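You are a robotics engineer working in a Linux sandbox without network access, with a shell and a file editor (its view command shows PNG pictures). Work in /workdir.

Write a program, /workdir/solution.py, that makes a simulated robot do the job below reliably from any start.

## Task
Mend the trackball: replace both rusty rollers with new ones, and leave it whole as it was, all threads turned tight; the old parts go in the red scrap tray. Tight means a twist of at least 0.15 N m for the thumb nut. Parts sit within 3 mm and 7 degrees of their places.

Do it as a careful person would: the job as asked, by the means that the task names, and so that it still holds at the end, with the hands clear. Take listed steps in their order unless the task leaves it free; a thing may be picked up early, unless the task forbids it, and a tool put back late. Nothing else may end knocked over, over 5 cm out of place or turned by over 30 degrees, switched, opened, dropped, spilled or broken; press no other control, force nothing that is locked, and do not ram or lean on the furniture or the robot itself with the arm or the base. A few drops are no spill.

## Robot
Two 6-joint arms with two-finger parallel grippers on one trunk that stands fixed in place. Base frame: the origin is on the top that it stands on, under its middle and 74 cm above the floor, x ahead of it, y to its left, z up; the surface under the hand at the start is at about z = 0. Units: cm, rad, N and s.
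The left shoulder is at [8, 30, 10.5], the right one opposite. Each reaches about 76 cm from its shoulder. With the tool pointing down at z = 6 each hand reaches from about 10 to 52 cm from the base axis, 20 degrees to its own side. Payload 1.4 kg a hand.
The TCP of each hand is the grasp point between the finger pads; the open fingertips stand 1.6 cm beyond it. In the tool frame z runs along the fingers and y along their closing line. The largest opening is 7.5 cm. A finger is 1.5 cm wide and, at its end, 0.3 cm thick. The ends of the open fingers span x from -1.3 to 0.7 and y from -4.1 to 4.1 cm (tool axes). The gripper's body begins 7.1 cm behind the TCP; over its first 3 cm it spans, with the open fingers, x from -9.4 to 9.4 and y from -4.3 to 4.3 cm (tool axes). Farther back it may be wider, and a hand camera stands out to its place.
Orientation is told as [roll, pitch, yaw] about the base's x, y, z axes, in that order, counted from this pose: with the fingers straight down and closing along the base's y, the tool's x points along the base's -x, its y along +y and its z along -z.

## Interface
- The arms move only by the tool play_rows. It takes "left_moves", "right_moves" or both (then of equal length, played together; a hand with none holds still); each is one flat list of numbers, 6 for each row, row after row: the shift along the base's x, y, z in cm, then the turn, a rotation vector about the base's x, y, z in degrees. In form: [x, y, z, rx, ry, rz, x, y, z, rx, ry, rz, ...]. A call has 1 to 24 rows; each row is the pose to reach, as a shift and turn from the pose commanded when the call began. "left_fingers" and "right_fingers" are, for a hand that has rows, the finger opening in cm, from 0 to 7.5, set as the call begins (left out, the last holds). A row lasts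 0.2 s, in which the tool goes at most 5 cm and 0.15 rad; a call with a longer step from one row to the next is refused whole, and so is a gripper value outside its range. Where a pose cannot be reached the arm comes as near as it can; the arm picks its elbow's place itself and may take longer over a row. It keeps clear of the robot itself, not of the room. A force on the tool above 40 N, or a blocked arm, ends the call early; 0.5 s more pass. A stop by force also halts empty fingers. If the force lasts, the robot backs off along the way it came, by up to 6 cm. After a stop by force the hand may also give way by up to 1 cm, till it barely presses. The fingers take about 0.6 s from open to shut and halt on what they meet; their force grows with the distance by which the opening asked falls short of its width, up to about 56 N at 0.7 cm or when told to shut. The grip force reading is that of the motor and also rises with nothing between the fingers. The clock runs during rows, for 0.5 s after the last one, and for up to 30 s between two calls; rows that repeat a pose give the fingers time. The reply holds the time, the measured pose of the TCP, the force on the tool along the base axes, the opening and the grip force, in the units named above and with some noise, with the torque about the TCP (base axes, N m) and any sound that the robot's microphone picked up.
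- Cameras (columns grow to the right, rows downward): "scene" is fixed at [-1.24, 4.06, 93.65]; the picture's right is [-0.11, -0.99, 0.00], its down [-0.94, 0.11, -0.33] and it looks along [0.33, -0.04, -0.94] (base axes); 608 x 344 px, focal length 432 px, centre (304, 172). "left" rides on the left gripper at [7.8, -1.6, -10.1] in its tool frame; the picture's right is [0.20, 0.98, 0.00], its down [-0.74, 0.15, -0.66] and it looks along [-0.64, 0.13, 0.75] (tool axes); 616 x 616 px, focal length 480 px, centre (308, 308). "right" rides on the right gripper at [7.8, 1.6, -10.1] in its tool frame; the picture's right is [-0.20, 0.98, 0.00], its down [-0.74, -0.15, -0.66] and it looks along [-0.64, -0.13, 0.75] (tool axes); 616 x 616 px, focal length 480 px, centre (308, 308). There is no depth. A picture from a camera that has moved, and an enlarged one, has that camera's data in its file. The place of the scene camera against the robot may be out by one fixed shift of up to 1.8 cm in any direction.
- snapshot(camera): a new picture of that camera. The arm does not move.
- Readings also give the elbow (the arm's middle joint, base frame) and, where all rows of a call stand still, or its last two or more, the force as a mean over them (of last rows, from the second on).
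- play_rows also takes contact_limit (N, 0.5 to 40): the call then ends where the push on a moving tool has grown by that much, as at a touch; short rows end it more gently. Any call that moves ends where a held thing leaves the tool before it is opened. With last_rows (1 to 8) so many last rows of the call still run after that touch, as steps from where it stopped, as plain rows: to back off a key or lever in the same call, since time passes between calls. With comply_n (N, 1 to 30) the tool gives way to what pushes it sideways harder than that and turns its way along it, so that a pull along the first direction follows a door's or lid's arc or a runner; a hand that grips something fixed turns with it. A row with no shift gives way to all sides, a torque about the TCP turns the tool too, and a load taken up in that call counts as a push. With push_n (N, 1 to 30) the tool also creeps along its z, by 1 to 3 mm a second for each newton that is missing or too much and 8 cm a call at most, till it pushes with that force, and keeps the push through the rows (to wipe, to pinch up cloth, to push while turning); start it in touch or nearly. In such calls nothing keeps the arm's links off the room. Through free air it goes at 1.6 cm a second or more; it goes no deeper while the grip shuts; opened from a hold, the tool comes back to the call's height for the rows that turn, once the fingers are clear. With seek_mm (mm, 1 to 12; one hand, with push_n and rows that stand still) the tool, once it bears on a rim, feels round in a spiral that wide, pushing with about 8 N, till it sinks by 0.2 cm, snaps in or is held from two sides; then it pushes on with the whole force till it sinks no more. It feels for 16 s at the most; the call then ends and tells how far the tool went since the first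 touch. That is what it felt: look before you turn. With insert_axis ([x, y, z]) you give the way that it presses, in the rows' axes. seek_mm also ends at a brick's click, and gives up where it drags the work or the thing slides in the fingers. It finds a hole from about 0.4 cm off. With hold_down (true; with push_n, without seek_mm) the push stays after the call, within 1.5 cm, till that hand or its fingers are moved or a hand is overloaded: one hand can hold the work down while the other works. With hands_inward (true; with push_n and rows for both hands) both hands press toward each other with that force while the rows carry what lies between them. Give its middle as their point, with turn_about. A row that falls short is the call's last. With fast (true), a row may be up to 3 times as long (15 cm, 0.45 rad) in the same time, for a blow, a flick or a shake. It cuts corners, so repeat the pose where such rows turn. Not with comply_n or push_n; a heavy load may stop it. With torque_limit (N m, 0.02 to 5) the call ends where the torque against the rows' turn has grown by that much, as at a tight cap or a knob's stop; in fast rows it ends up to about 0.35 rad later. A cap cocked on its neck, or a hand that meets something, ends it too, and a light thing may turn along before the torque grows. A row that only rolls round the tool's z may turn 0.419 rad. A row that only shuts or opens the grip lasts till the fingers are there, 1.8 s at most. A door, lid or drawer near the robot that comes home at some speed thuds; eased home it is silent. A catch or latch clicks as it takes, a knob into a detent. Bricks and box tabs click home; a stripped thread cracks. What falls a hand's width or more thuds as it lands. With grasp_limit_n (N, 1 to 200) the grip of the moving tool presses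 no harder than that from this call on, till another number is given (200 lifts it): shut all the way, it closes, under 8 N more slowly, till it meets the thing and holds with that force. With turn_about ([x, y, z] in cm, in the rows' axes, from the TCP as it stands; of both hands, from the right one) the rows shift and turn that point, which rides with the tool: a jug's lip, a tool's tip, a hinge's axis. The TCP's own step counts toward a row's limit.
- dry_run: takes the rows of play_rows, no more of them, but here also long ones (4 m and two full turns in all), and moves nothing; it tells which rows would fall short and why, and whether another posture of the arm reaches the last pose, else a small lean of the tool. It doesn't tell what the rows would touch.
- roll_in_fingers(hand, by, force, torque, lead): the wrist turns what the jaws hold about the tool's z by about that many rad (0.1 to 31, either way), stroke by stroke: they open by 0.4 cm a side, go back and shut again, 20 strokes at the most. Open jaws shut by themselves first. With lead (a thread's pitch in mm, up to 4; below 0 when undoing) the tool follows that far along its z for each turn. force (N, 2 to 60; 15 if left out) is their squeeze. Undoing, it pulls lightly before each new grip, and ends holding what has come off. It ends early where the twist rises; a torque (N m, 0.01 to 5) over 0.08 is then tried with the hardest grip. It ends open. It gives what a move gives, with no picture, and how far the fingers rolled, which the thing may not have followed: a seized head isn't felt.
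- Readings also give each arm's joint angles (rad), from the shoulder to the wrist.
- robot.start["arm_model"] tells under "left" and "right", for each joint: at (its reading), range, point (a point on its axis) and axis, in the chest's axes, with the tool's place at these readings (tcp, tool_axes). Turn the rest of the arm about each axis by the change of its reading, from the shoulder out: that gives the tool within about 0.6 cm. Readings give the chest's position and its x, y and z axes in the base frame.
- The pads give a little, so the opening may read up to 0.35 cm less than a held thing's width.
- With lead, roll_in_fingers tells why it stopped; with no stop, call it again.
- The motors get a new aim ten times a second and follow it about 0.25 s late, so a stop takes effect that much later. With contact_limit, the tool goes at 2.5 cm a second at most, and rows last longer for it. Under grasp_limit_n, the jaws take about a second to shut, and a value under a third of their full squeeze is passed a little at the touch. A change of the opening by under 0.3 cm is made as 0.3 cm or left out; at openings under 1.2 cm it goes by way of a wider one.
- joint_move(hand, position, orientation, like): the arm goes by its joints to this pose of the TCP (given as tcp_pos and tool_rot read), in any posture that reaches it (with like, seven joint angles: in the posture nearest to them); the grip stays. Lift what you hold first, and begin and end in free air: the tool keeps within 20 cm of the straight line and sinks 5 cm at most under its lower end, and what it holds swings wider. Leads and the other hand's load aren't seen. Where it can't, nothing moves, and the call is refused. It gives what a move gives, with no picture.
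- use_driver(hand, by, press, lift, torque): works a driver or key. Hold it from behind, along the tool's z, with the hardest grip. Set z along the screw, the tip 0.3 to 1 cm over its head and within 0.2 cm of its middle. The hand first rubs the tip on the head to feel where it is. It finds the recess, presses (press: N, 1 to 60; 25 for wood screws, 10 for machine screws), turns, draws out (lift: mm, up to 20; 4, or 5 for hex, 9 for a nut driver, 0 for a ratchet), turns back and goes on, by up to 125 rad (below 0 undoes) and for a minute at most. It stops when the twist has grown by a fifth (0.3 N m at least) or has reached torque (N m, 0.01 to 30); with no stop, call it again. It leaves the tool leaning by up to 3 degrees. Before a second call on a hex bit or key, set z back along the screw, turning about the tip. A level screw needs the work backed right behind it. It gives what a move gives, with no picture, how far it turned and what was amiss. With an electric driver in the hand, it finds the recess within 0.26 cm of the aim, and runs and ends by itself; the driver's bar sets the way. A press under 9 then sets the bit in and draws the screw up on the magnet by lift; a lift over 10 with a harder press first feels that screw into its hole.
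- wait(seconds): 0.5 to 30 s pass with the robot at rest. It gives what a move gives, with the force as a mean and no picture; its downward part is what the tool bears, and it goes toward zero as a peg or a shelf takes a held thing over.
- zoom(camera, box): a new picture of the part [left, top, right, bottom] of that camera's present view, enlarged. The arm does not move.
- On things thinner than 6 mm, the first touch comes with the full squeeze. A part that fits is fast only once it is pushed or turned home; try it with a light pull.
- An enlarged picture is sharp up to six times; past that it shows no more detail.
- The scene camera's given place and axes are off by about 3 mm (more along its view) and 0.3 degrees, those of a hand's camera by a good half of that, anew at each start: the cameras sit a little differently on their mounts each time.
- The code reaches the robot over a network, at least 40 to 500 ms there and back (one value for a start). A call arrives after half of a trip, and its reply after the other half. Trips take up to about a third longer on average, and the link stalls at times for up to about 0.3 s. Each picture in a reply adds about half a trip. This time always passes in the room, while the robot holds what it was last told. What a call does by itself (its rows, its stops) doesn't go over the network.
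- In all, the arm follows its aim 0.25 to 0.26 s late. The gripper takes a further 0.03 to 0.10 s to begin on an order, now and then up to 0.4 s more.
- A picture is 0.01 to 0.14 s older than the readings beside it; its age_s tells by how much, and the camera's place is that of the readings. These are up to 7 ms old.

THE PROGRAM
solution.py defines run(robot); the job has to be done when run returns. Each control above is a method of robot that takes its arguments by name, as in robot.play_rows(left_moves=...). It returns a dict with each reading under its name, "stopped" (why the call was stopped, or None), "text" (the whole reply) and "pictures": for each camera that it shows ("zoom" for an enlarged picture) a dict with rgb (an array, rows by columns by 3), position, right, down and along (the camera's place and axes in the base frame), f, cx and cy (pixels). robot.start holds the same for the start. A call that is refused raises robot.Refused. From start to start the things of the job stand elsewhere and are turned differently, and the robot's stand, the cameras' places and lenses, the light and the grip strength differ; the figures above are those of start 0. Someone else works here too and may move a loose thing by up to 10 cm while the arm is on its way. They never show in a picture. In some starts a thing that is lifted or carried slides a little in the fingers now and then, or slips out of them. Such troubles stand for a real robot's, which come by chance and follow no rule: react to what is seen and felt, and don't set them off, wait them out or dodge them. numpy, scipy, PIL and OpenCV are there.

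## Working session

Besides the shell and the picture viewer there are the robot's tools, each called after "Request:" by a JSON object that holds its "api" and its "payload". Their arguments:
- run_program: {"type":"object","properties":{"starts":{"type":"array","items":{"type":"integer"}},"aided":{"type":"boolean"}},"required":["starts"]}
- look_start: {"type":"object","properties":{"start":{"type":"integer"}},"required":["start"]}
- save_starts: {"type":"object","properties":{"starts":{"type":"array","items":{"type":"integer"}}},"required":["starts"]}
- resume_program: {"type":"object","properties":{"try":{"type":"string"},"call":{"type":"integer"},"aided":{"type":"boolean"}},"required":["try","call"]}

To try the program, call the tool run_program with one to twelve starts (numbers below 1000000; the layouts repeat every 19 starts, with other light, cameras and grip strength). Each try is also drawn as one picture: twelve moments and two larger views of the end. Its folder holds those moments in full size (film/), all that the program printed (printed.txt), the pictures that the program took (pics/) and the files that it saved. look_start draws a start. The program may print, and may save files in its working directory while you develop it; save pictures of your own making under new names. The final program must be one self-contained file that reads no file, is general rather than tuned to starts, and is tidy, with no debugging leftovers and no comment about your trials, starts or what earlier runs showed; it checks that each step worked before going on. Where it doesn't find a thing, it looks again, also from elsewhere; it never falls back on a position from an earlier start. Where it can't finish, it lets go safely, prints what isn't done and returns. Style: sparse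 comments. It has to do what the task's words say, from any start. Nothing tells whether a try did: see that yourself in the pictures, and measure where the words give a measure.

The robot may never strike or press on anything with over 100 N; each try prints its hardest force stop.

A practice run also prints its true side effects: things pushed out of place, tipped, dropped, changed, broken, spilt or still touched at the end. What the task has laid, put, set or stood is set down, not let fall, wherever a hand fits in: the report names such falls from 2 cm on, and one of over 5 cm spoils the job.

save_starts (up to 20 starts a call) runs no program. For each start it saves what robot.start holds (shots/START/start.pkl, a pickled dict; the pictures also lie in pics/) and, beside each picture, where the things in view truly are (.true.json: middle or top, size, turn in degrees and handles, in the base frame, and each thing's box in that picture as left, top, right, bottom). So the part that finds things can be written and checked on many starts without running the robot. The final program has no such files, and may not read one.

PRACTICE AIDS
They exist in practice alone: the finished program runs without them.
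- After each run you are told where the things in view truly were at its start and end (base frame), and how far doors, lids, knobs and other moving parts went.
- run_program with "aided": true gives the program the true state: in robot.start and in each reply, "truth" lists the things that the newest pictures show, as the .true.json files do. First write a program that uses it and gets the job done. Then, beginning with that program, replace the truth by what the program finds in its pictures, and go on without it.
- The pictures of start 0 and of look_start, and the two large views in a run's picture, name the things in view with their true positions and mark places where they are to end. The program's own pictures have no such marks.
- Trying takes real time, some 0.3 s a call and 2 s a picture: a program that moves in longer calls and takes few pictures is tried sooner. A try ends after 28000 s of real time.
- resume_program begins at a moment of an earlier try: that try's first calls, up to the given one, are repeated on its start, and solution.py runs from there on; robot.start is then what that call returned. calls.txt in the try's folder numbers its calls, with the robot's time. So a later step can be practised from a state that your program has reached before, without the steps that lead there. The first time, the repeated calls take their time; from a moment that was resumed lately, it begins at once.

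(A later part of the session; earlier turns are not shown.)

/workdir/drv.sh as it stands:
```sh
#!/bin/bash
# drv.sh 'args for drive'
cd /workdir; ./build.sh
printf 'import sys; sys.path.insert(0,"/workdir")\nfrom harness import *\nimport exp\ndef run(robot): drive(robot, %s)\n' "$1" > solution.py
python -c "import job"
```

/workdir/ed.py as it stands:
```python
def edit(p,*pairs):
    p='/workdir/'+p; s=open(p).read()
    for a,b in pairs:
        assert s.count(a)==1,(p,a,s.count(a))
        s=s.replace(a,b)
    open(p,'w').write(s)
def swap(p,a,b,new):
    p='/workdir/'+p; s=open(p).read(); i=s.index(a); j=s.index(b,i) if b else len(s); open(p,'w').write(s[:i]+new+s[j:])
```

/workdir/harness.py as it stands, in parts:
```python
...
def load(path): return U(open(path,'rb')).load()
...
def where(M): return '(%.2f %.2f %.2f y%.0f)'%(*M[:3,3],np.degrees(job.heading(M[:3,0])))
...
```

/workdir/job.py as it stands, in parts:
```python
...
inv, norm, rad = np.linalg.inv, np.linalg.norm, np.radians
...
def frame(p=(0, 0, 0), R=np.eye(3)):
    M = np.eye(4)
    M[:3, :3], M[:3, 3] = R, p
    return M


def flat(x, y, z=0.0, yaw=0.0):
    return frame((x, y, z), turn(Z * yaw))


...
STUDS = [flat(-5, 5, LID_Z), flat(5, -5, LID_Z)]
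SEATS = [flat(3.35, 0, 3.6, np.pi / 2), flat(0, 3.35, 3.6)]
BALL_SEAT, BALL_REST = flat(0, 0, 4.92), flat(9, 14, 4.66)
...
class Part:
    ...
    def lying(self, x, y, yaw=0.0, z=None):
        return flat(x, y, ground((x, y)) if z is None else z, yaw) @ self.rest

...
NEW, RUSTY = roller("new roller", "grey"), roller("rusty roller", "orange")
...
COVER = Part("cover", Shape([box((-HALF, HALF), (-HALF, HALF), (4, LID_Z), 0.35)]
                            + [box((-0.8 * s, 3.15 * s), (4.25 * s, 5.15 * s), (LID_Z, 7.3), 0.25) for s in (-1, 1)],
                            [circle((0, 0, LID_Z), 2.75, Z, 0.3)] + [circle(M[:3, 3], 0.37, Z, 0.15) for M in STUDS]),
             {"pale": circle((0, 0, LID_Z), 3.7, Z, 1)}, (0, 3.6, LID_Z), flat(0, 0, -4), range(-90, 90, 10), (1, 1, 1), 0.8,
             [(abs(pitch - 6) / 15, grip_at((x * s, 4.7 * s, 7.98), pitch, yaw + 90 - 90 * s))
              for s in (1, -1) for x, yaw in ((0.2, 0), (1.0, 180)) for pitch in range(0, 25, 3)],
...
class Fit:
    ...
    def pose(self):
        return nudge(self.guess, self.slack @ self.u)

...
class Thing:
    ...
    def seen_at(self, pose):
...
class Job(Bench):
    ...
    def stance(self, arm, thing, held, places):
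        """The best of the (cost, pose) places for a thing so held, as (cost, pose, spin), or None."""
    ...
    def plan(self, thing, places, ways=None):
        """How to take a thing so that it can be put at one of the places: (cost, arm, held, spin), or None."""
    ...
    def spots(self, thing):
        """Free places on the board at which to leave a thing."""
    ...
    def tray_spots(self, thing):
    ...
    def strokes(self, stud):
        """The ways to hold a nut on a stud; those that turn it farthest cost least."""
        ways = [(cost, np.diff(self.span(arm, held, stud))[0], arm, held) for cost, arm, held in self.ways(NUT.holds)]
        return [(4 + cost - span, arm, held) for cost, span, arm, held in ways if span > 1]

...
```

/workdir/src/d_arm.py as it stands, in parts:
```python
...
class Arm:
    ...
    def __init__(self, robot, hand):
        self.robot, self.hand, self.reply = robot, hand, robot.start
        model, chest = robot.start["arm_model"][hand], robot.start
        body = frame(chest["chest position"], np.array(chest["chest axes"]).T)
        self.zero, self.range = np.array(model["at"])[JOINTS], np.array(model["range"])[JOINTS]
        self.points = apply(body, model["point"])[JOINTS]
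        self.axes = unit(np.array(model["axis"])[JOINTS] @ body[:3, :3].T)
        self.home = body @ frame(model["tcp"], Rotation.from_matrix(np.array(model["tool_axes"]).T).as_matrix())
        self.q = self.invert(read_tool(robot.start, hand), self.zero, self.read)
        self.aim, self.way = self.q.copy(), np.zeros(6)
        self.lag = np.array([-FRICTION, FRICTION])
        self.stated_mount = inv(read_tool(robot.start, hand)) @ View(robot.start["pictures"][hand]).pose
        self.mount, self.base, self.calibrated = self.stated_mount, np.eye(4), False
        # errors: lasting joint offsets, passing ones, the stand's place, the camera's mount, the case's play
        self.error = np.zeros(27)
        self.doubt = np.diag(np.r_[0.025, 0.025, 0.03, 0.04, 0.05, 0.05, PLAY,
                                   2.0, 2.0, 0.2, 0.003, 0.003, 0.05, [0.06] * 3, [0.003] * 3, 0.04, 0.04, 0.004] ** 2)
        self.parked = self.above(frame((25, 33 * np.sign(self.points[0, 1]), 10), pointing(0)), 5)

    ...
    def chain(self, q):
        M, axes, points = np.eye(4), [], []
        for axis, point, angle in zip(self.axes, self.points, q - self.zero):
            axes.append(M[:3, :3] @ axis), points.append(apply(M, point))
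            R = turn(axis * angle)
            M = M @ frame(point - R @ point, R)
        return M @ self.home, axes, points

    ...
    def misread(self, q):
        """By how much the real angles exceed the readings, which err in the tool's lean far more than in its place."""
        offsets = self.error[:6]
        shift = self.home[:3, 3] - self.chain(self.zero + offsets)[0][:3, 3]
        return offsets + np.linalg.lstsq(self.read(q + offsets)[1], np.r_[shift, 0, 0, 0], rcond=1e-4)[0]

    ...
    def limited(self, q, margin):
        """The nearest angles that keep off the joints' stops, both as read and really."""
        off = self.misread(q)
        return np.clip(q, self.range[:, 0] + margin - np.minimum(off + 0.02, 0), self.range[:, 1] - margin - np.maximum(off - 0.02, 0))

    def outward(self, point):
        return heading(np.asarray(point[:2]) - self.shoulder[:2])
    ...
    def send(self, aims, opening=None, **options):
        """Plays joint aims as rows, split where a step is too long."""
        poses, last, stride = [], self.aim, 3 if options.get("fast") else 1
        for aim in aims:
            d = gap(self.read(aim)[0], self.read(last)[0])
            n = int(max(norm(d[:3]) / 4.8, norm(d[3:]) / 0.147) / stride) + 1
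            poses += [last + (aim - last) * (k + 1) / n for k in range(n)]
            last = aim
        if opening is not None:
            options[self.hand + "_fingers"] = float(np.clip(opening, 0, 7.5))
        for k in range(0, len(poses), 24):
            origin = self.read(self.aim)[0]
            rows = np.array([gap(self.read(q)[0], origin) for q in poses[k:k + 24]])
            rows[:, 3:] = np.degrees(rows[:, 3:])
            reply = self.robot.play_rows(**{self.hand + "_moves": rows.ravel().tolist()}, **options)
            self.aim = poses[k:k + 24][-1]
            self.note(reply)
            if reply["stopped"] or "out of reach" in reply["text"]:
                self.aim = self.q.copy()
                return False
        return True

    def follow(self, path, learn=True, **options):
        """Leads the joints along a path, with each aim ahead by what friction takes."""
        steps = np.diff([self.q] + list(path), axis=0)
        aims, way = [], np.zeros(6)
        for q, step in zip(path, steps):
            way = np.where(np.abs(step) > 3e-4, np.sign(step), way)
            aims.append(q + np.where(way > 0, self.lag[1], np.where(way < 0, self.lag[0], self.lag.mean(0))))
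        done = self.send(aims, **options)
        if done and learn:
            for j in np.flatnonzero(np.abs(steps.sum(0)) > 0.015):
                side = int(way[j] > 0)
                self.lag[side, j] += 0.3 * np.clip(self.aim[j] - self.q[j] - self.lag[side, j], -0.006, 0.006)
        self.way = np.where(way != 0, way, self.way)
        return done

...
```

```bash
cd /workdir; python - <<'E'
from ed import *
edit('src/d_arm.py',
("        self.aim, self.way = self.q.copy(), np.zeros(6)\n","        self.aim = self.q.copy()\n"),
("        self.way = np.where(way != 0, way, self.way)\n",""),
("        offsets = self.error[:6]\n","        offsets = np.r_[0, self.error[1:6]]\n"),
("""        off = self.misread(q)
        return np.clip(q, self.range[:, 0] + margin - np.minimum(off + 0.02, 0), self.range[:, 1] - margin - np.maximum(off - 0.02, 0))
""","""        off = self.misread(q)
        off -= np.clip(off, -0.035, 0.035)
        return np.clip(q, self.range[:, 0] + margin - np.minimum(off, 0), self.range[:, 1] - margin - np.maximum(off, 0))
"""))
E
./drv.sh ""
cat > t14.py <<'E'
from harness import *
from job import *
import copy, itertools
j=load('runs/028_start69/cp_06.pkl')[1][1]
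print(j.tray.pose[:3,3],[n.pose[:3,3] for n in j.new])
def pitch(arm,thing,held,pose,spin):
    M=pose@spin@inv(held); return np.degrees(np.arccos(-M[2,2]))
for centre in [(31.3,7.6),(36.3,7.6),(31.3,-2.4),(36.3,-2.4)]:
  for e3,e4 in [(0,0),(0.1,0.07),(0.1,-0.07),(-0.1,0.07),(-0.1,-0.07)]:
    j=load('runs/028_start69/cp_06.pkl')[1][1]
    for a in j.arms:
        a.error[:]=0; a.error[3]=e3; a.error[4]=e4; a.error[1]=0.007
        shift=a.home[:3,3]-a.chain(a.zero+a.error[:6])[0][:3,3]
        a.base=flat(-centre[0],-centre[1])@frame(shift)
    out=[]
    def show(name,p): out.append('%s %s'%(name,'NONE' if not p else '%s%.1f'%(p[1].hand[0],p[0])))
    for k,s in enumerate(STUDS):
        w=j.strokes(s); b=min(w,key=lambda w:w[0]) if w else None
        show('nut%d'%k,b)
    for n in j.nuts: n.lost=True; n.seated=False
    show('cover',j.plan(j.cover,j.spots(j.cover)))
    j.cover.seen_at(COVER.lying(-2,20))
    show('ball',j.plan(j.ball,[(0,BALL_REST)]))
    j.ball.seen_at(BALL_REST)
    for r in j.rusty: show('rusty',j.plan(r,j.tray_spots(r)))
    for r in j.rusty: r.seated=False; r.lost=True
    ways=j.ways(NEW.holds[:len(NEW.holds)//2])
    for s in SEATS:
        c=[(cost+(j.stance(arm,j.new[0],held,[(0,s)]) or [99])[0],arm) for cost,arm,held in ways if arm.hand=='right']
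        show('seat',min(c,key=lambda c:c[0]))
    print(centre,e3,e4,' | '.join(out),flush=True)
E
time python t14.py
```

```text
[  5.84 -18.04   1.36] [array([ -5.3 , -30.01,   2.4 ]), array([-15.65, -15.72,   1.78])]
(31.3, 7.6) 0 0 nut0 l0.2 | nut1 l0.2 | cover l1.5 | ball l0.8 | rusty r0.6 | rusty r0.7 | seat r0.5 | seat r0.6
(31.3, 7.6) 0.1 0.07 nut0 l0.2 | nut1 l0.2 | cover l1.5 | ball l0.8 | rusty r0.6 | rusty r0.7 | seat r0.5 | seat r0.6
(31.3, 7.6) 0.1 -0.07 nut0 l0.2 | nut1 l0.2 | cover l1.5 | ball l0.8 | rusty r0.6 | rusty r0.7 | seat r0.5 | seat r0.6
(31.3, 7.6) -0.1 0.07 nut0 l0.2 | nut1 l0.4 | cover l1.4 | ball l0.8 | rusty r0.7 | rusty r0.9 | seat r0.5 | seat r0.8
(31.3, 7.6) -0.1 -0.07 nut0 l0.2 | nut1 l1.0 | cover l1.5 | ball l0.8 | rusty r0.9 | rusty r1.2 | seat r0.7 | seat r1.0
(36.3, 7.6) 0 0 nut0 l0.2 | nut1 l0.6 | cover l1.4 | ball l0.8 | rusty r0.9 | rusty r1.2 | seat r0.7 | seat r1.0
(36.3, 7.6) 0.1 0.07 nut0 l0.2 | nut1 l0.6 | cover l1.4 | ball l0.8 | rusty r0.9 | rusty r0.9 | seat r0.7 | seat r0.8
(36.3, 7.6) 0.1 -0.07 nut0 l0.2 | nut1 l0.6 | cover l1.5 | ball l0.8 | rusty r0.9 | rusty r1.0 | seat r0.7 | seat r1.0
(36.3, 7.6) -0.1 0.07 nut0 l0.2 | nut1 l2.6 | cover l1.4 | ball l1.0 | rusty r1.1 | rusty r1.2 | seat r1.0 | seat r1.0
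(36.3, 7.6) -0.1 -0.07 nut0 l0.2 | nut1 l2.8 | cover l1.5 | ball l1.2 | rusty r1.4 | rusty r1.4 | seat r1.3 | seat r1.3
(31.3, -2.4) 0 0 nut0 l0.2 | nut1 r0.2 | cover r1.3 | ball l0.8 | rusty r0.7 | rusty r0.7 | seat r0.5 | seat r0.5
(31.3, -2.4) 0.1 0.07 nut0 l0.2 | nut1 r0.2 | cover r1.3 | ball l0.8 | rusty r0.7 | rusty r0.7 | seat r0.5 | seat r0.5
(31.3, -2.4) 0.1 -0.07 nut0 l0.2 | nut1 r0.2 | cover r1.3 | ball l0.8 | rusty r0.7 | rusty r0.7 | seat r0.5 | seat r0.6
(31.3, -2.4) -0.1 0.07 nut0 l0.2 | nut1 r0.2 | cover l1.5 | ball l1.6 | rusty r0.7 | rusty r0.7 | seat r0.5 | seat r0.5
(31.3, -2.4) -0.1 -0.07 nut0 l0.2 | nut1 r0.4 | cover l1.9 | ball l2.4 | rusty r0.7 | rusty r0.7 | seat r0.5 | seat r0.5
(36.3, -2.4) 0 0 nut0 l0.2 | nut1 r0.4 | cover l1.5 | ball l1.7 | rusty r0.7 | rusty r0.7 | seat r0.5 | seat r0.5
(36.3, -2.4) 0.1 0.07 nut0 l0.2 | nut1 r0.2 | cover l1.5 | ball l1.6 | rusty r0.7 | rusty r0.7 | seat r0.5 | seat r0.5
(36.3, -2.4) 0.1 -0.07 nut0 l0.2 | nut1 r0.2 | cover l1.5 | ball l1.6 | rusty r0.7 | rusty r0.7 | seat r0.5 | seat r0.5
(36.3, -2.4) -0.1 0.07 nut0 l0.2 | nut1 r1.0 | cover l2.3 | ball l2.4 | rusty r0.7 | rusty r0.7 | seat r0.6 | seat r0.5
(36.3, -2.4) -0.1 -0.07 nut0 l0.4 | nut1 r2.0 | cover l2.3 | ball l2.4 | rusty r0.7 | rusty r0.7 | seat r0.5 | seat r0.5
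real	1m35.988s
user	1m49.795s
sys	0m0.733s
```

Request:
{"api": "run_program", "payload": {"starts": [69,59,57,58,60,62,63,64,71,72,74]}}

```text
start 69: the program ran to its end; ended at 1169 s after 712 calls; force stops 0; side effects: none; picture: runs/029_start69/film.png
truly, at the start (base frame, cm): new roller middle [20.1, -13.6, 1.8], turned -136.0 degrees; new roller middle [30.4, -27.1, 2.4], turned 155.0 degrees; ball middle [36.3, 2.6, 4.9], turned -90.0 degrees; trackball cover middle [36.3, 2.6, 5.7], turned -90.0 degrees; thumb nut middle [31.3, 7.6, 6.9], turned -90.0 degrees; thumb nut middle [41.3, -2.4, 6.9], turned -90.0 degrees; red scrap tray top [42.1, -15.5, 1.8], turned -80.0 degrees; scrap tray middle [42.1, -15.5, 2.7], turned 100.0 degrees; trackball base middle [36.3, 2.6, 4.2], turned -90.0 degrees; trackball project board middle [36.3, 2.6, 1.6], turned -90.0 degrees; trackball leaflet middle [61.3, 2.6, 13.3], turned -90.0 degrees
truly, at the end (base frame, cm): ball middle [36.3, 2.6, 4.9], turned -92.0 degrees; trackball cover middle [36.3, 2.6, 5.7], turned -92.0 degrees; thumb nut middle [31.4, 7.7, 6.9], turned 27.0 degrees; thumb nut middle [41.2, -2.5, 6.9], turned 39.0 degrees; rusty roller middle [42.7, -18.7, 2.9], turned -168.0 degrees; rusty roller middle [41.6, -12.7, 2.9], turned -170.0 degrees; red scrap tray top [42.1, -15.5, 1.8], turned -80.0 degrees; scrap tray middle [42.1, -15.5, 2.7], turned 100.0 degrees; trackball base middle [36.3, 2.6, 4.2], turned -91.0 degrees; trackball project board middle [36.3, 2.6, 1.6], turned -90.0 degrees
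end step 19 calls 712 sim 1168 wall 2314 cpu 98

start 59: the program ran to its end; ended at 1363 s after 784 calls; force stops 0; side effects: none; picture: runs/029_start59/film.png
truly, at the start (base frame, cm): new roller middle [41.2, 2.3, 2.4], turned 99.0 degrees; new roller middle [9.3, -5.4, 1.1], turned -143.0 degrees; ball middle [31.3, 7.6, 4.9], turned -90.0 degrees; trackball cover middle [31.3, 7.6, 5.7], turned -90.0 degrees; thumb nut middle [26.3, 12.6, 6.9], turned -90.0 degrees; thumb nut middle [36.3, 2.6, 6.9], turned -90.0 degrees; red scrap tray top [39.8, -15.4, 1.8], turned 90.0 degrees; scrap tray middle [39.8, -15.4, 2.7], turned -90.0 degrees; trackball base middle [31.3, 7.6, 4.2], turned -90.0 degrees; trackball project board middle [31.3, 7.6, 1.6], turned -90.0 degrees; trackball leaflet middle [56.8, 6.5, 13.3], turned -91.0 degrees; monitor plug middle [30.1, 55.3, 0.6], turned -90.0 degrees; monitor plug middle [30.1, 59.5, 0.6], turned -90.0 degrees; patch lead middle [20.5, 57.5, 0.3]; phono plug middle [29.8, 62.3, 0.6], turned -90.0 degrees; phono plug middle [29.8, 66.5, 0.6], turned -90.0 degrees
truly, at the end (base frame, cm): new roller middle [34.6, 6.9, 3.6], turned -91.0 degrees; ball middle [31.3, 7.7, 4.9], turned -88.0 degrees; trackball cover middle [31.3, 7.6, 5.7], turned -90.0 degrees; thumb nut middle [26.3, 12.6, 6.9], turned -4.0 degrees; thumb nut middle [36.3, 2.6, 6.9], turned 79.0 degrees; rusty roller middle [40.0, -19.2, 2.9], turned -176.0 degrees; rusty roller middle [38.5, -14.2, 2.9], turned -90.0 degrees; red scrap tray top [39.8, -15.4, 1.8], turned 90.0 degrees; scrap tray middle [39.8, -15.4, 2.7], turned -90.0 degrees; monitor plug middle [30.1, 55.3, 0.6], turned -90.0 degrees; patch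 lead middle [20.5, 57.5, 0.3]; trackball base middle [31.3, 7.6, 4.2], turned -90.0 degrees; trackball project board middle [31.3, 7.6, 1.6], turned -90.0 degrees; monitor plug middle [30.1, 59.5, 0.6], turned -90.0 degrees; phono plug middle [29.8, 62.3, 0.6], turned -90.0 degrees; patch lead middle [20.5, 64.4, 0.3]
#30 Mishap: a new roller is not where it was
end step 19 calls 784 sim 1363 wall 2576 cpu 107

start 57: the program ran to its end; ended at 1067 s after 820 calls; force stops 0; side effects: none; picture: runs/029_start57/film.png
truly, at the start (base frame, cm): new roller middle [26.2, 14.1, 2.4], turned 5.0 degrees; new roller middle [34.4, -24.6, 2.4], turned -56.0 degrees; ball middle [36.3, 2.6, 4.9], turned -90.0 degrees; trackball cover middle [36.3, 2.6, 5.7], turned -90.0 degrees; thumb nut middle [31.3, 7.6, 6.9], turned -90.0 degrees; thumb nut middle [41.3, -2.4, 6.9], turned -90.0 degrees; red scrap tray top [22.2, -24.5, 1.8], turned 132.0 degrees; scrap tray middle [22.2, -24.5, 2.7], turned -48.0 degrees; monitor plug middle [35.1, 50.3, 0.6], turned -90.0 degrees; monitor plug middle [35.1, 54.5, 0.6], turned -90.0 degrees; trackball base middle [36.3, 2.6, 4.2], turned -90.0 degrees; trackball project board middle [36.3, 2.6, 1.6], turned -90.0 degrees; patch lead middle [25.5, 52.5, 0.3]; phono plug middle [34.8, 57.3, 0.6], turned -90.0 degrees; trackball leaflet middle [61.3, 2.6, 13.3], turned -90.0 degrees; phono plug middle [34.8, 61.5, 0.6], turned -90.0 degrees
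truly, at the end (base frame, cm): new roller middle [35.6, 5.9, 3.6], turned 179.0 degrees; ball middle [36.3, 2.6, 4.9], turned -92.0 degrees; trackball cover middle [36.3, 2.6, 5.7], turned -91.0 degrees; thumb nut middle [31.3, 7.7, 6.9], turned 67.0 degrees; thumb nut middle [41.2, -2.5, 6.9], turned -128.0 degrees; rusty roller middle [24.3, -27.0, 2.9], turned -135.0 degrees; rusty roller middle [23.0, -23.4, 2.9], turned -139.0 degrees; red scrap tray top [22.2, -24.5, 1.8], turned 132.0 degrees; scrap tray middle [22.2, -24.5, 2.7], turned -48.0 degrees; patch lead middle [25.5, 52.5, 0.3]; monitor plug middle [35.1, 50.3, 0.6], turned -90.0 degrees; monitor plug middle [35.1, 54.5, 0.6], turned -90.0 degrees; phono plug middle [34.8, 57.3, 0.6], turned -90.0 degrees; patch lead middle [25.5, 59.4, 0.3]; phono plug middle [34.8, 61.5, 0.6], turned -90.0 degrees; trackball base middle [36.3, 2.6, 4.2], turned -91.0 degrees
#437 Mishap: a cover can't be put down as it is held
end step 19 calls 820 sim 1067 wall 2336 cpu 102

start 58: the program ran to its end; ended at 1083 s after 726 calls; force stops 0; side effects: none; picture: runs/029_start58/film.png
truly, at the start (base frame, cm): new roller middle [21.3, -19.5, 2.5], turned -147.0 degrees; new roller middle [19.0, 0.2, 2.4], turned -11.0 degrees; ball middle [31.3, 7.6, 4.9], turned -90.0 degrees; trackball cover middle [31.3, 7.6, 5.7], turned -90.0 degrees; thumb nut middle [26.3, 12.6, 6.9], turned -90.0 degrees; thumb nut middle [36.3, 2.6, 6.9], turned -90.0 degrees; red scrap tray top [39.8, -15.4, 1.8], turned 90.0 degrees; scrap tray middle [39.8, -15.4, 2.7], turned -90.0 degrees; trackball base middle [31.3, 7.6, 4.2], turned -90.0 degrees; trackball project board middle [31.3, 7.6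, 1.6], turned -90.0 degrees; trackball leaflet middle [57.1, 9.7, 13.3], turned -90.0 degrees; monitor plug middle [30.1, 59.5, 0.6], turned -90.0 degrees; patch lead middle [20.5, 57.5, 0.3]; phono plug middle [29.8, 62.3, 0.6], turned -90.0 degrees; patch lead middle [20.5, 64.4, 0.3]
truly, at the end (base frame, cm): new roller middle [34.6, 6.9, 3.6], turned -90.0 degrees; ball middle [31.3, 7.6, 4.9], turned -91.0 degrees; trackball cover middle [31.3, 7.6, 5.7], turned -91.0 degrees; thumb nut middle [26.3, 12.6, 6.9], turned 80.0 degrees; thumb nut middle [36.2, 2.6, 6.9], turned 84.0 degrees; rusty roller middle [40.1, -17.9, 2.8], turned 177.0 degrees; rusty roller middle [40.1, -12.5, 2.9], turned 180.0 degrees; red scrap tray top [39.8, -15.4, 1.8], turned 90.0 degrees; scrap tray middle [39.8, -15.4, 2.7], turned -90.0 degrees; trackball base middle [31.3, 7.6, 4.2], turned -90.0 degrees; patch lead middle [20.5, 57.5, 0.3]; trackball project board middle [31.3, 7.6, 1.6], turned -90.0 degrees; monitor plug middle [30.1, 59.5, 0.6], turned -90.0 degrees; phono plug middle [29.8, 62.3, 0.6], turned -90.0 degrees; patch lead middle [20.5, 64.4, 0.3]; trackball leaflet middle [57.1, 9.7, 13.3], turned -90.0 degrees
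#306 Mishap: the arm was stopped on its way
end step 19 calls 726 sim 1083 wall 2154 cpu 100

start 60: the program ran to its end; ended at 995 s after 770 calls; force stops 0; side effects: none; picture: runs/029_start60/film.png
truly, at the start (base frame, cm): new roller middle [23.8, 1.6, 2.4], turned 78.0 degrees; new roller middle [25.5, -26.7, 2.4], turned -58.0 degrees; ball middle [36.3, 2.6, 4.9], turned -90.0 degrees; trackball cover middle [36.3, 2.6, 5.7], turned -90.0 degrees; thumb nut middle [31.3, 7.6, 6.9], turned -90.0 degrees; thumb nut middle [41.3, -2.4, 6.9], turned -90.0 degrees; red scrap tray top [44.8, -20.4, 1.8], turned 90.0 degrees; scrap tray middle [44.8, -20.4, 2.7], turned -90.0 degrees; trackball base middle [36.3, 2.6, 4.2], turned -90.0 degrees; trackball project board middle [36.3, 2.6, 1.6], turned -90.0 degrees; trackball leaflet middle [62.4, 3.5, 13.3], turned -91.0 degrees
truly, at the end (base frame, cm): new roller middle [35.5, 5.9, 3.6], turned -180.0 degrees; ball middle [36.3, 2.6, 4.9], turned -87.0 degrees; trackball cover middle [36.2, 2.5, 5.7], turned -90.0 degrees; thumb nut middle [31.3, 7.5, 6.9], turned 89.0 degrees; thumb nut middle [41.3, -2.4, 6.9], turned -41.0 degrees; rusty roller middle [44.8, -23.3, 2.9], turned -180.0 degrees; rusty roller middle [44.9, -16.8, 2.9], turned 178.0 degrees; red scrap tray top [44.8, -20.4, 1.8], turned 90.0 degrees; scrap tray middle [44.8, -20.4, 2.7], turned -90.0 degrees; trackball base middle [36.3, 2.6, 4.2], turned -90.0 degrees; trackball project board middle [36.3, 2.6, 1.6], turned -90.0 degrees
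end step 19 calls 770 sim 995 wall 2057 cpu 94

start 62: the program ran to its end; ended at 1212 s after 715 calls; force stops 0; side effects: none; picture: runs/029_start62/film.png
truly, at the start (base frame, cm): new roller middle [41.6, -3.9, 2.4], turned 112.0 degrees; new roller middle [34.8, -13.5, 2.5], turned 94.0 degrees; ball middle [31.3, -2.4, 4.9], turned -90.0 degrees; trackball cover middle [31.3, -2.4, 5.7], turned -90.0 degrees; thumb nut middle [26.3, 2.6, 6.9], turned -90.0 degrees; thumb nut middle [36.3, -7.4, 6.9], turned -90.0 degrees; red scrap tray top [39.8, -25.4, 1.8], turned 90.0 degrees; scrap tray middle [39.8, -25.4, 2.7], turned -90.0 degrees; trackball base middle [31.3, -2.4, 4.2], turned -90.0 degrees; trackball project board middle [31.3, -2.4, 1.6], turned -90.0 degrees; trackball leaflet middle [56.3, -2.4, 13.3], turned -90.0 degrees
truly, at the end (base frame, cm): new roller middle [34.6, -3.0, 3.6], turned -90.0 degrees; ball middle [31.3, -2.3, 4.9], turned -90.0 degrees; trackball cover middle [31.3, -2.3, 5.7], turned -90.0 degrees; thumb nut middle [26.3, 2.7, 6.9], turned 97.0 degrees; thumb nut middle [36.3, -7.4, 6.9], turned 67.0 degrees; rusty roller middle [39.9, -28.4, 2.9], turned 180.0 degrees; rusty roller middle [39.8, -22.7, 2.8], turned 180.0 degrees; red scrap tray top [39.8, -25.4, 1.8], turned 90.0 degrees; scrap tray middle [39.8, -25.4, 2.7], turned -90.0 degrees; trackball base middle [31.3, -2.4, 4.2], turned -90.0 degrees; trackball project board middle [31.3, -2.4, 1.6], turned -90.0 degrees; trackball leaflet middle [56.3, -2.4, 13.3], turned -90.0 degrees
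end step 19 calls 715 sim 1212 wall 2429 cpu 98

start 63: the program ran to its end; ended at 1164 s after 669 calls; force stops 0; side effects: none; picture: runs/029_start63/film.png
truly, at the start (base frame, cm): new roller middle [18.9, 14.4, 2.4], turned 143.0 degrees; new roller middle [24.6, -14.8, 2.5], turned -76.0 degrees; ball middle [31.3, 7.6, 4.9], turned -90.0 degrees; trackball cover middle [31.3, 7.6, 5.7], turned -90.0 degrees; thumb nut middle [26.3, 12.6, 6.9], turned -90.0 degrees; thumb nut middle [36.3, 2.6, 6.9], turned -90.0 degrees; red scrap tray top [39.8, -15.4, 1.8], turned 90.0 degrees; scrap tray middle [39.8, -15.4, 2.7], turned -90.0 degrees; trackball base middle [31.3, 7.6, 4.2], turned -90.0 degrees; trackball project board middle [31.3, 7.6, 1.6], turned -90.0 degrees; trackball leaflet middle [56.7, 8.5, 13.3], turned -90.0 degrees; monitor plug middle [30.1, 55.3, 0.6], turned -90.0 degrees; monitor plug middle [30.1, 59.5, 0.6], turned -90.0 degrees; patch lead middle [20.5, 57.5, 0.3]; phono plug middle [29.8, 62.3, 0.6], turned -90.0 degrees; phono plug middle [29.8, 66.5, 0.6], turned -90.0 degrees
truly, at the end (base frame, cm): new roller middle [34.6, 6.9, 3.6], turned -90.0 degrees; ball middle [31.3, 7.6, 4.9], turned -89.0 degrees; trackball cover middle [31.4, 7.6, 5.7], turned -90.0 degrees; thumb nut middle [26.3, 12.6, 6.9], turned 66.0 degrees; thumb nut middle [36.3, 2.6, 6.9], turned 82.0 degrees; rusty roller middle [39.9, -18.5, 2.8], turned -180.0 degrees; rusty roller middle [39.8, -14.3, 2.9], turned -179.0 degrees; red scrap tray top [39.8, -15.4, 1.8], turned 90.0 degrees; scrap tray middle [39.8, -15.4, 2.7], turned -90.0 degrees; monitor plug middle [30.1, 55.3, 0.6], turned -90.0 degrees;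 trackball base middle [31.3, 7.6, 4.2], turned -90.0 degrees; patch lead middle [20.5, 57.5, 0.3]; trackball project board middle [31.3, 7.6, 1.6], turned -90.0 degrees; monitor plug middle [30.1, 59.5, 0.6], turned -90.0 degrees; phono plug middle [29.8, 62.3, 0.6], turned -90.0 degrees; patch lead middle [20.5, 64.4, 0.3]
end step 19 calls 669 sim 1164 wall 2300 cpu 96

start 64: the program ran to its end; ended at 927 s after 688 calls; force stops 0; side effects: none; picture: runs/029_start64/film.png
truly, at the start (base frame, cm): new roller middle [18.7, 6.8, 2.4], turned 152.0 degrees; new roller middle [21.2, 14.5, 2.4], turned 106.0 degrees; ball middle [31.3, 7.6, 4.9], turned -90.0 degrees; trackball cover middle [31.3, 7.6, 5.7], turned -90.0 degrees; thumb nut middle [26.3, 12.6, 6.9], turned -90.0 degrees; thumb nut middle [36.3, 2.6, 6.9], turned -90.0 degrees; red scrap tray top [39.8, -15.4, 1.8], turned 90.0 degrees; scrap tray middle [39.8, -15.4, 2.7], turned -90.0 degrees; trackball base middle [31.3, 7.6, 4.2], turned -90.0 degrees; trackball project board middle [31.3, 7.6, 1.6], turned -90.0 degrees; trackball leaflet middle [57.2, 6.4, 13.3], turned -89.0 degrees; monitor plug middle [30.1, 55.3, 0.6], turned -90.0 degrees; monitor plug middle [30.1, 59.5, 0.6], turned -90.0 degrees; patch lead middle [20.5, 57.5, 0.3]; phono plug middle [29.8, 62.3, 0.6], turned -90.0 degrees; phono plug middle [29.8, 66.5, 0.6], turned -90.0 degrees
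truly, at the end (base frame, cm): new roller middle [34.6, 6.8, 3.6], turned -92.0 degrees; new roller middle [30.6, 10.9, 3.6], turned 179.0 degrees; ball middle [31.3, 7.6, 4.9], turned -45.0 degrees; trackball cover middle [31.3, 7.5, 5.7], turned -91.0 degrees; thumb nut middle [26.3, 12.6, 6.9], turned 57.0 degrees; thumb nut middle [36.2, 2.5, 6.9], turned 54.0 degrees; rusty roller middle [39.9, -18.3, 2.9], turned 179.0 degrees; rusty roller middle [39.7, -12.5, 2.9], turned 180.0 degrees; red scrap tray top [39.8, -15.4, 1.8], turned 90.0 degrees; scrap tray middle [39.8, -15.4, 2.7], turned -90.0 degrees; monitor plug middle [30.1, 55.3, 0.6], turned -90.0 degrees; patch lead middle [20.5, 57.5, 0.3]; trackball base middle [31.3, 7.6, 4.2], turned -91.0 degrees; trackball project board middle [31.3, 7.6, 1.6], turned -90.0 degrees; monitor plug middle [30.1, 59.5, 0.6], turned -90.0 degrees; phono plug middle [29.8, 62.3, 0.6], turned -90.0 degrees
end step 19 calls 688 sim 927 wall 1948 cpu 97

start 71: the program ran to its end; ended at 1043 s after 788 calls; force stops 0; side effects: none; picture: runs/029_start71/film.png
truly, at the start (base frame, cm): new roller middle [22.1, -14.0, 2.4], turned -101.0 degrees; new roller middle [31.3, -8.2, 2.4], turned 51.0 degrees; ball middle [36.3, 7.6, 4.9], turned -90.0 degrees; trackball cover middle [36.3, 7.6, 5.7], turned -90.0 degrees; thumb nut middle [31.3, 12.6, 6.9], turned -90.0 degrees; thumb nut middle [41.3, 2.6, 6.9], turned -90.0 degrees; red scrap tray top [44.8, -15.4, 1.8], turned 90.0 degrees; scrap tray middle [44.8, -15.4, 2.7], turned -90.0 degrees; trackball base middle [36.3, 7.6, 4.2], turned -90.0 degrees; trackball project board middle [36.3, 7.6, 1.6], turned -90.0 degrees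; trackball leaflet middle [62.1, 5.2, 13.3], turned -89.0 degrees; patch lead middle [25.5, 57.5, 0.3]; phono plug middle [34.8, 62.3, 0.6], turned -90.0 degrees; phono plug middle [34.8, 66.5, 0.6], turned -90.0 degrees; patch lead middle [25.5, 64.4, 0.3]
truly, at the end (base frame, cm): ball middle [36.4, 7.7, 4.9], turned 3.0 degrees; trackball cover middle [36.4, 7.6, 5.7], turned -90.0 degrees; thumb nut middle [31.3, 12.6, 6.9], turned 74.0 degrees; thumb nut middle [41.4, 2.7, 6.9], turned -69.0 degrees; rusty roller middle [44.7, -18.5, 2.9], turned 180.0 degrees; rusty roller middle [45.0, -12.4, 2.9], turned 179.0 degrees; red scrap tray top [44.8, -15.4, 1.8], turned 90.0 degrees; scrap tray middle [44.8, -15.4, 2.7], turned -90.0 degrees; trackball base middle [36.3, 7.6, 4.2], turned -90.0 degrees; trackball project board middle [36.3, 7.6, 1.6], turned -90.0 degrees; patch lead middle [25.5, 64.4, 0.3]; phono plug middle [34.8, 66.5, 0.6], turned -90.0 degrees
end step 19 calls 788 sim 1042 wall 2205 cpu 95

start 72: the program ran to its end; ended at 672 s after 404 calls; force stops 0; side effects: none; picture: runs/029_start72/film.png
truly, at the start (base frame, cm): new roller middle [32.9, 18.6, 2.4], turned -33.0 degrees; new roller middle [11.6, 8.2, 1.1], turned -146.0 degrees; ball middle [31.3, 7.6, 4.9], turned -90.0 degrees; trackball cover middle [31.3, 7.6, 5.7], turned -90.0 degrees; thumb nut middle [26.3, 12.6, 6.9], turned -90.0 degrees; thumb nut middle [36.3, 2.6, 6.9], turned -90.0 degrees; red scrap tray top [39.8, -15.4, 1.8], turned 90.0 degrees; scrap tray middle [39.8, -15.4, 2.7], turned -90.0 degrees; trackball base middle [31.3, 7.6, 4.2], turned -90.0 degrees; trackball project board middle [31.3, 7.6, 1.6], turned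 -90.0 degrees; trackball leaflet middle [56.9, 8.9, 13.3], turned -90.0 degrees; patch lead middle [20.5, 57.5, 0.3]; phono plug middle [29.8, 66.5, 0.6], turned -90.0 degrees; patch lead middle [20.5, 64.4, 0.3]
truly, at the end (base frame, cm): new roller middle [32.9, 18.6, 2.5], turned -33.0 degrees; new roller middle [34.7, 7.0, 3.6], turned -90.0 degrees; ball middle [40.3, 21.6, 4.7], turned -60.0 degrees; trackball cover middle [29.5, 30.0, 3.1], turned -90.0 degrees; thumb nut middle [25.4, 19.9, 2.0], turned -171.0 degrees; thumb nut middle [27.5, -4.4, 2.0], turned 161.0 degrees; rusty roller middle [40.0, -18.6, 2.9], turned 180.0 degrees; rusty roller middle [39.7, -13.0, 2.9], turned -178.0 degrees; red scrap tray top [39.8, -15.4, 1.8], turned 90.0 degrees; scrap tray middle [39.8, -15.4, 2.7], turned -90.0 degrees; trackball base middle [31.3, 7.6, 4.2], turned -90.0 degrees; trackball project board middle [31.3, 7.6, 1.6], turned -90.0 degrees; trackball leaflet middle [56.9, 8.9, 13.3], turned -90.0 degrees
#367 Mishap: the hand was stopped on its way down
#372 Mishap: the hand was stopped on its way down
#377 Mishap: the hand was stopped on its way down
#382 Mishap: the hand was stopped on its way down
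#387 Mishap: the hand was stopped on its way down
#392 Mishap: the hand was stopped on its way down
#397 Mishap: the hand was stopped on its way down
#402 Mishap: the hand was stopped on its way down
GAVE UP fitting the new rollers
end step 13 calls 404 sim 672 wall 1187 cpu 76

start 74: the program ran to its end; ended at 1036 s after 740 calls; force stops 0; side effects: none; picture: runs/029_start74/film.png
truly, at the start (base frame, cm): new roller middle [24.7, 2.1, 2.4], turned 42.0 degrees; new roller middle [40.7, -1.6, 2.4], turned 180.0 degrees; ball middle [36.3, 7.6, 4.9], turned -90.0 degrees; trackball cover middle [36.3, 7.6, 5.7], turned -90.0 degrees; thumb nut middle [31.3, 12.6, 6.9], turned -90.0 degrees; thumb nut middle [41.3, 2.6, 6.9], turned -90.0 degrees; red scrap tray top [44.8, -15.4, 1.8], turned 90.0 degrees; scrap tray middle [44.8, -15.4, 2.7], turned -90.0 degrees; trackball base middle [36.3, 7.6, 4.2], turned -90.0 degrees; trackball project board middle [36.3, 7.6, 1.6], turned -90.0 degrees; trackball leaflet middle [61.3, 7.6, 13.3], turned -90.0 degrees
truly, at the end (base frame, cm): new roller middle [35.7, 10.9, 3.6], turned -180.0 degrees; new roller middle [39.7, 6.9, 3.6], turned -90.0 degrees; ball middle [36.4, 7.6, 4.9], turned -87.0 degrees; trackball cover middle [36.4, 7.6, 5.7], turned -90.0 degrees; thumb nut middle [31.3, 12.6, 6.9], turned 52.0 degrees; thumb nut middle [41.3, 2.6, 6.9], turned 54.0 degrees; rusty roller middle [44.7, -19.2, 2.9], turned -176.0 degrees; rusty roller middle [44.9, -13.0, 2.9], turned -178.0 degrees; red scrap tray top [44.8, -15.4, 1.8], turned 90.0 degrees; scrap tray middle [44.8, -15.4, 2.7], turned -90.0 degrees; trackball base middle [36.3, 7.6, 4.2], turned -90.0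 degrees; trackball project board middle [36.3, 7.6, 1.6], turned -90.0 degrees; trackball leaflet middle [61.3, 7.6, 13.3], turned -90.0 degrees
end step 19 calls 740 sim 1036 wall 2114 cpu 95
```

```bash
cd /workdir; cat lg.py show.py; grep -n "" runs/029_start72/trace.txt | sed -n '/CHECKPOINT 13/,+32p' | cut -c1-220
```

```text
import sys,glob,pickle,numpy as np
np.set_printoptions(precision=2,suppress=True,linewidth=190)
L=pickle.load(open(glob.glob('/workdir/runs/'+sys.argv[1]+'*/log.pkl')[0],'rb'))
for n,name,kw,r in L:
    if int(sys.argv[2])<=n<=int(sys.argv[3]) and name=='play_rows':
        h='left' if 'left_moves' in kw else 'right'; m=np.reshape(kw[h+'_moves'],(-1,6))
        print(n,h[0],len(m),m[-1],'->',r[h+'_tcp_pos'],np.round(np.array(r[h+'_joint angles'])[[0,1,3,4,5,6]]*1000).astype(int),r[h+'_wrist_force'],r[h+'_ft_torque'][2],r[h+'_width'])
from harness import *
import glob
# show.py run n1 n2 ... [w=..] [crop=l,t,r,b]
run=glob.glob('/workdir/runs/'+sys.argv[1]+'*')[0]; o=dict(a.split('=') for a in sys.argv[2:] if '=' in a); ims=[]
for n in [a for a in sys.argv[2:] if '=' not in a]:
  for f in sorted(glob.glob(run+'/k%04d_*.pkl'%int(n)))[:1]:
    d=fetch(f); v=d['view']; items=[tuple(i) for i in d['items']]
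    v.screens=job.Group([])
    if 'raw' in o: items=[]
    elif len(items)>1: items=[items[0],(job.Group(items[1:]),job.HERE)]
    im=dv.overlay(v,items,2,tuple(map(int,o['crop'].split(','))) if 'crop' in o else (0,0,616,480),rad=float(o.get('rad',1.2)))
    ims.append(dv.label(cv2.resize(im,None,fx=int(o.get('w',500))/im.shape[1],fy=int(o.get('w',500))/im.shape[1],interpolation=cv2.INTER_AREA),os.path.basename(f)[1:-4]))
dv.save('/workdir/v/a.png',dv.tile(ims,min(len(ims),int(o.get('c',3)))))
227:#364 CHECKPOINT 13 t=601
228:#364 STEP 13 fitting the new rollers
229:#365   travel right (1.07 11.06 7.38 y148 l18) 6.7s
230:#366   locate new roller 0.72/0.88 [-0.00 -0.01 0.08 -0.1 -0.1 -0.2] (0.98 11.38 2.40 y147)  case 0.61/183[0.04 -0.11 -0.23 -0.3 0.1 -0.1] ar 0.70/130[0.00 -0.01 0.02 0.1 0.0 0.0]
231:#367 !! play_rows None right hand out of reach, approached as far as the arm can: row 2 (row 2: the arm would meet the other arm; short by 0.4 cm and 0.0 rad)
232:#367 MISHAP Mishap: the hand was stopped on its way down
233:#367 RECOVER {'keep': True}
234:#368    grip (4.0,) (1.06 10.96 6.28 y149 l17) F[-5.1, -13.4, -3.3] T[0.06, -0.04, -0.01] w3.98 g0
235:#370   travel right (1.05 10.87 6.96 y149 l17) 2.5s
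236:#371   locate new roller 0.73/0.88 [-0.00 -0.01 0.02 0.1 0.1 0.1] (0.98 11.38 2.40 y147)  case 0.61/194[0.01 -0.03 -0.11 -0.2 0.0 0.0] ar 0.71/125[0.01 -0.01 0.03 0.1 -0.0 -0.0]
237:#372 !! play_rows None right hand out of reach, approached as far as the arm can: row 1 (row 1: the arm would meet the other arm; short by 0.9 cm and 0.017 rad)
238:#372 MISHAP Mishap: the hand was stopped on its way down
239:#372 RECOVER {'keep': True}
240:#373    grip (4.0,) (1.11 10.84 6.23 y149 l17) F[-2.6, -7.3, -2.3] T[0.01, -0.03, -0.01] w3.98 g0
241:#375   travel right (1.04 11.04 7.61 y148 l18) 2.3s
242:#376   locate new roller 0.74/0.92 [0.00 -0.00 0.00 0.0 0.0 -0.0] (0.98 11.39 2.39 y147)  case 0.61/175[-0.00 -0.02 -0.15 -0.2 0.1 0.0] ar 0.72/133[0.01 -0.02 0.05 0.1 -0.0 -0.0]
243:#377 !! play_rows None right hand out of reach, approached as far as the arm can: row 1 (row 1: the arm would meet the other arm; short by 0.3 cm and 0.0 rad)
244:#377 MISHAP Mishap: the hand was stopped on its way down
245:#377 RECOVER {'keep': False}
246:#378    grip (4.0,) (1.11 11.18 6.71 y148 l18) F[-1.8, -4.1, -1.0] T[0.0, -0.02, -0.01] w3.98 g0
247:#380   travel right (1.16 11.30 7.35 y148 l18) 2.5s
248:#381   locate new roller 0.71/0.93 [0.06 -0.01 0.02 0.1 0.2 0.1] (1.04 11.38 2.39 y147)  case 0.57/141[-0.03 0.03 0.02 0.0 -0.0 0.2] ar 0.68/130[-0.07 0.04 -0.14 -0.1 0.1 0.1]
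249:#382 !! play_rows None right hand out of reach, approached as far as the arm can: row 1 (row 1: the arm would meet the other arm; short by 1.6 cm and 0.035 rad)
250:#382 MISHAP Mishap: the hand was stopped on its way down
251:#382 RECOVER {'keep': True}
252:#383    grip (4.0,) (1.14 11.47 6.91 y149 l18) F[-2.5, -4.3, -1.1] T[0.03, -0.06, 0.01] w3.98 g0
253:#385   travel right (1.01 11.13 6.65 y149 l18) 2.3s
254:#386   locate new roller 0.72/0.88 [-0.06 -0.01 0.01 0.1 0.1 0.1] (0.98 11.38 2.39 y147)  case 0.61/161[-0.16 0.05 -0.09 -0.1 0.1 0.1] ar 0.69/118[0.03 -0.02 0.07 0.1 -0.1 -0.1]
255:#387 !! play_rows None right hand out of reach, approached as far as the arm can: row 1 (row 1: the arm would meet the other arm; short by 1.3 cm and 0.017 rad)
256:#387 MISHAP Mishap: the hand was stopped on its way down
257:#387 RECOVER {'keep': True}
258:#388    grip (4.0,) (0.90 11.11 6.26 y149 l17) F[-0.6, -0.6, -0.1] T[0.01, 0.03, -0.05] w3.98 g0
259:#390   travel right (1.14 10.85 6.32 y149 l17) 2.4s
```

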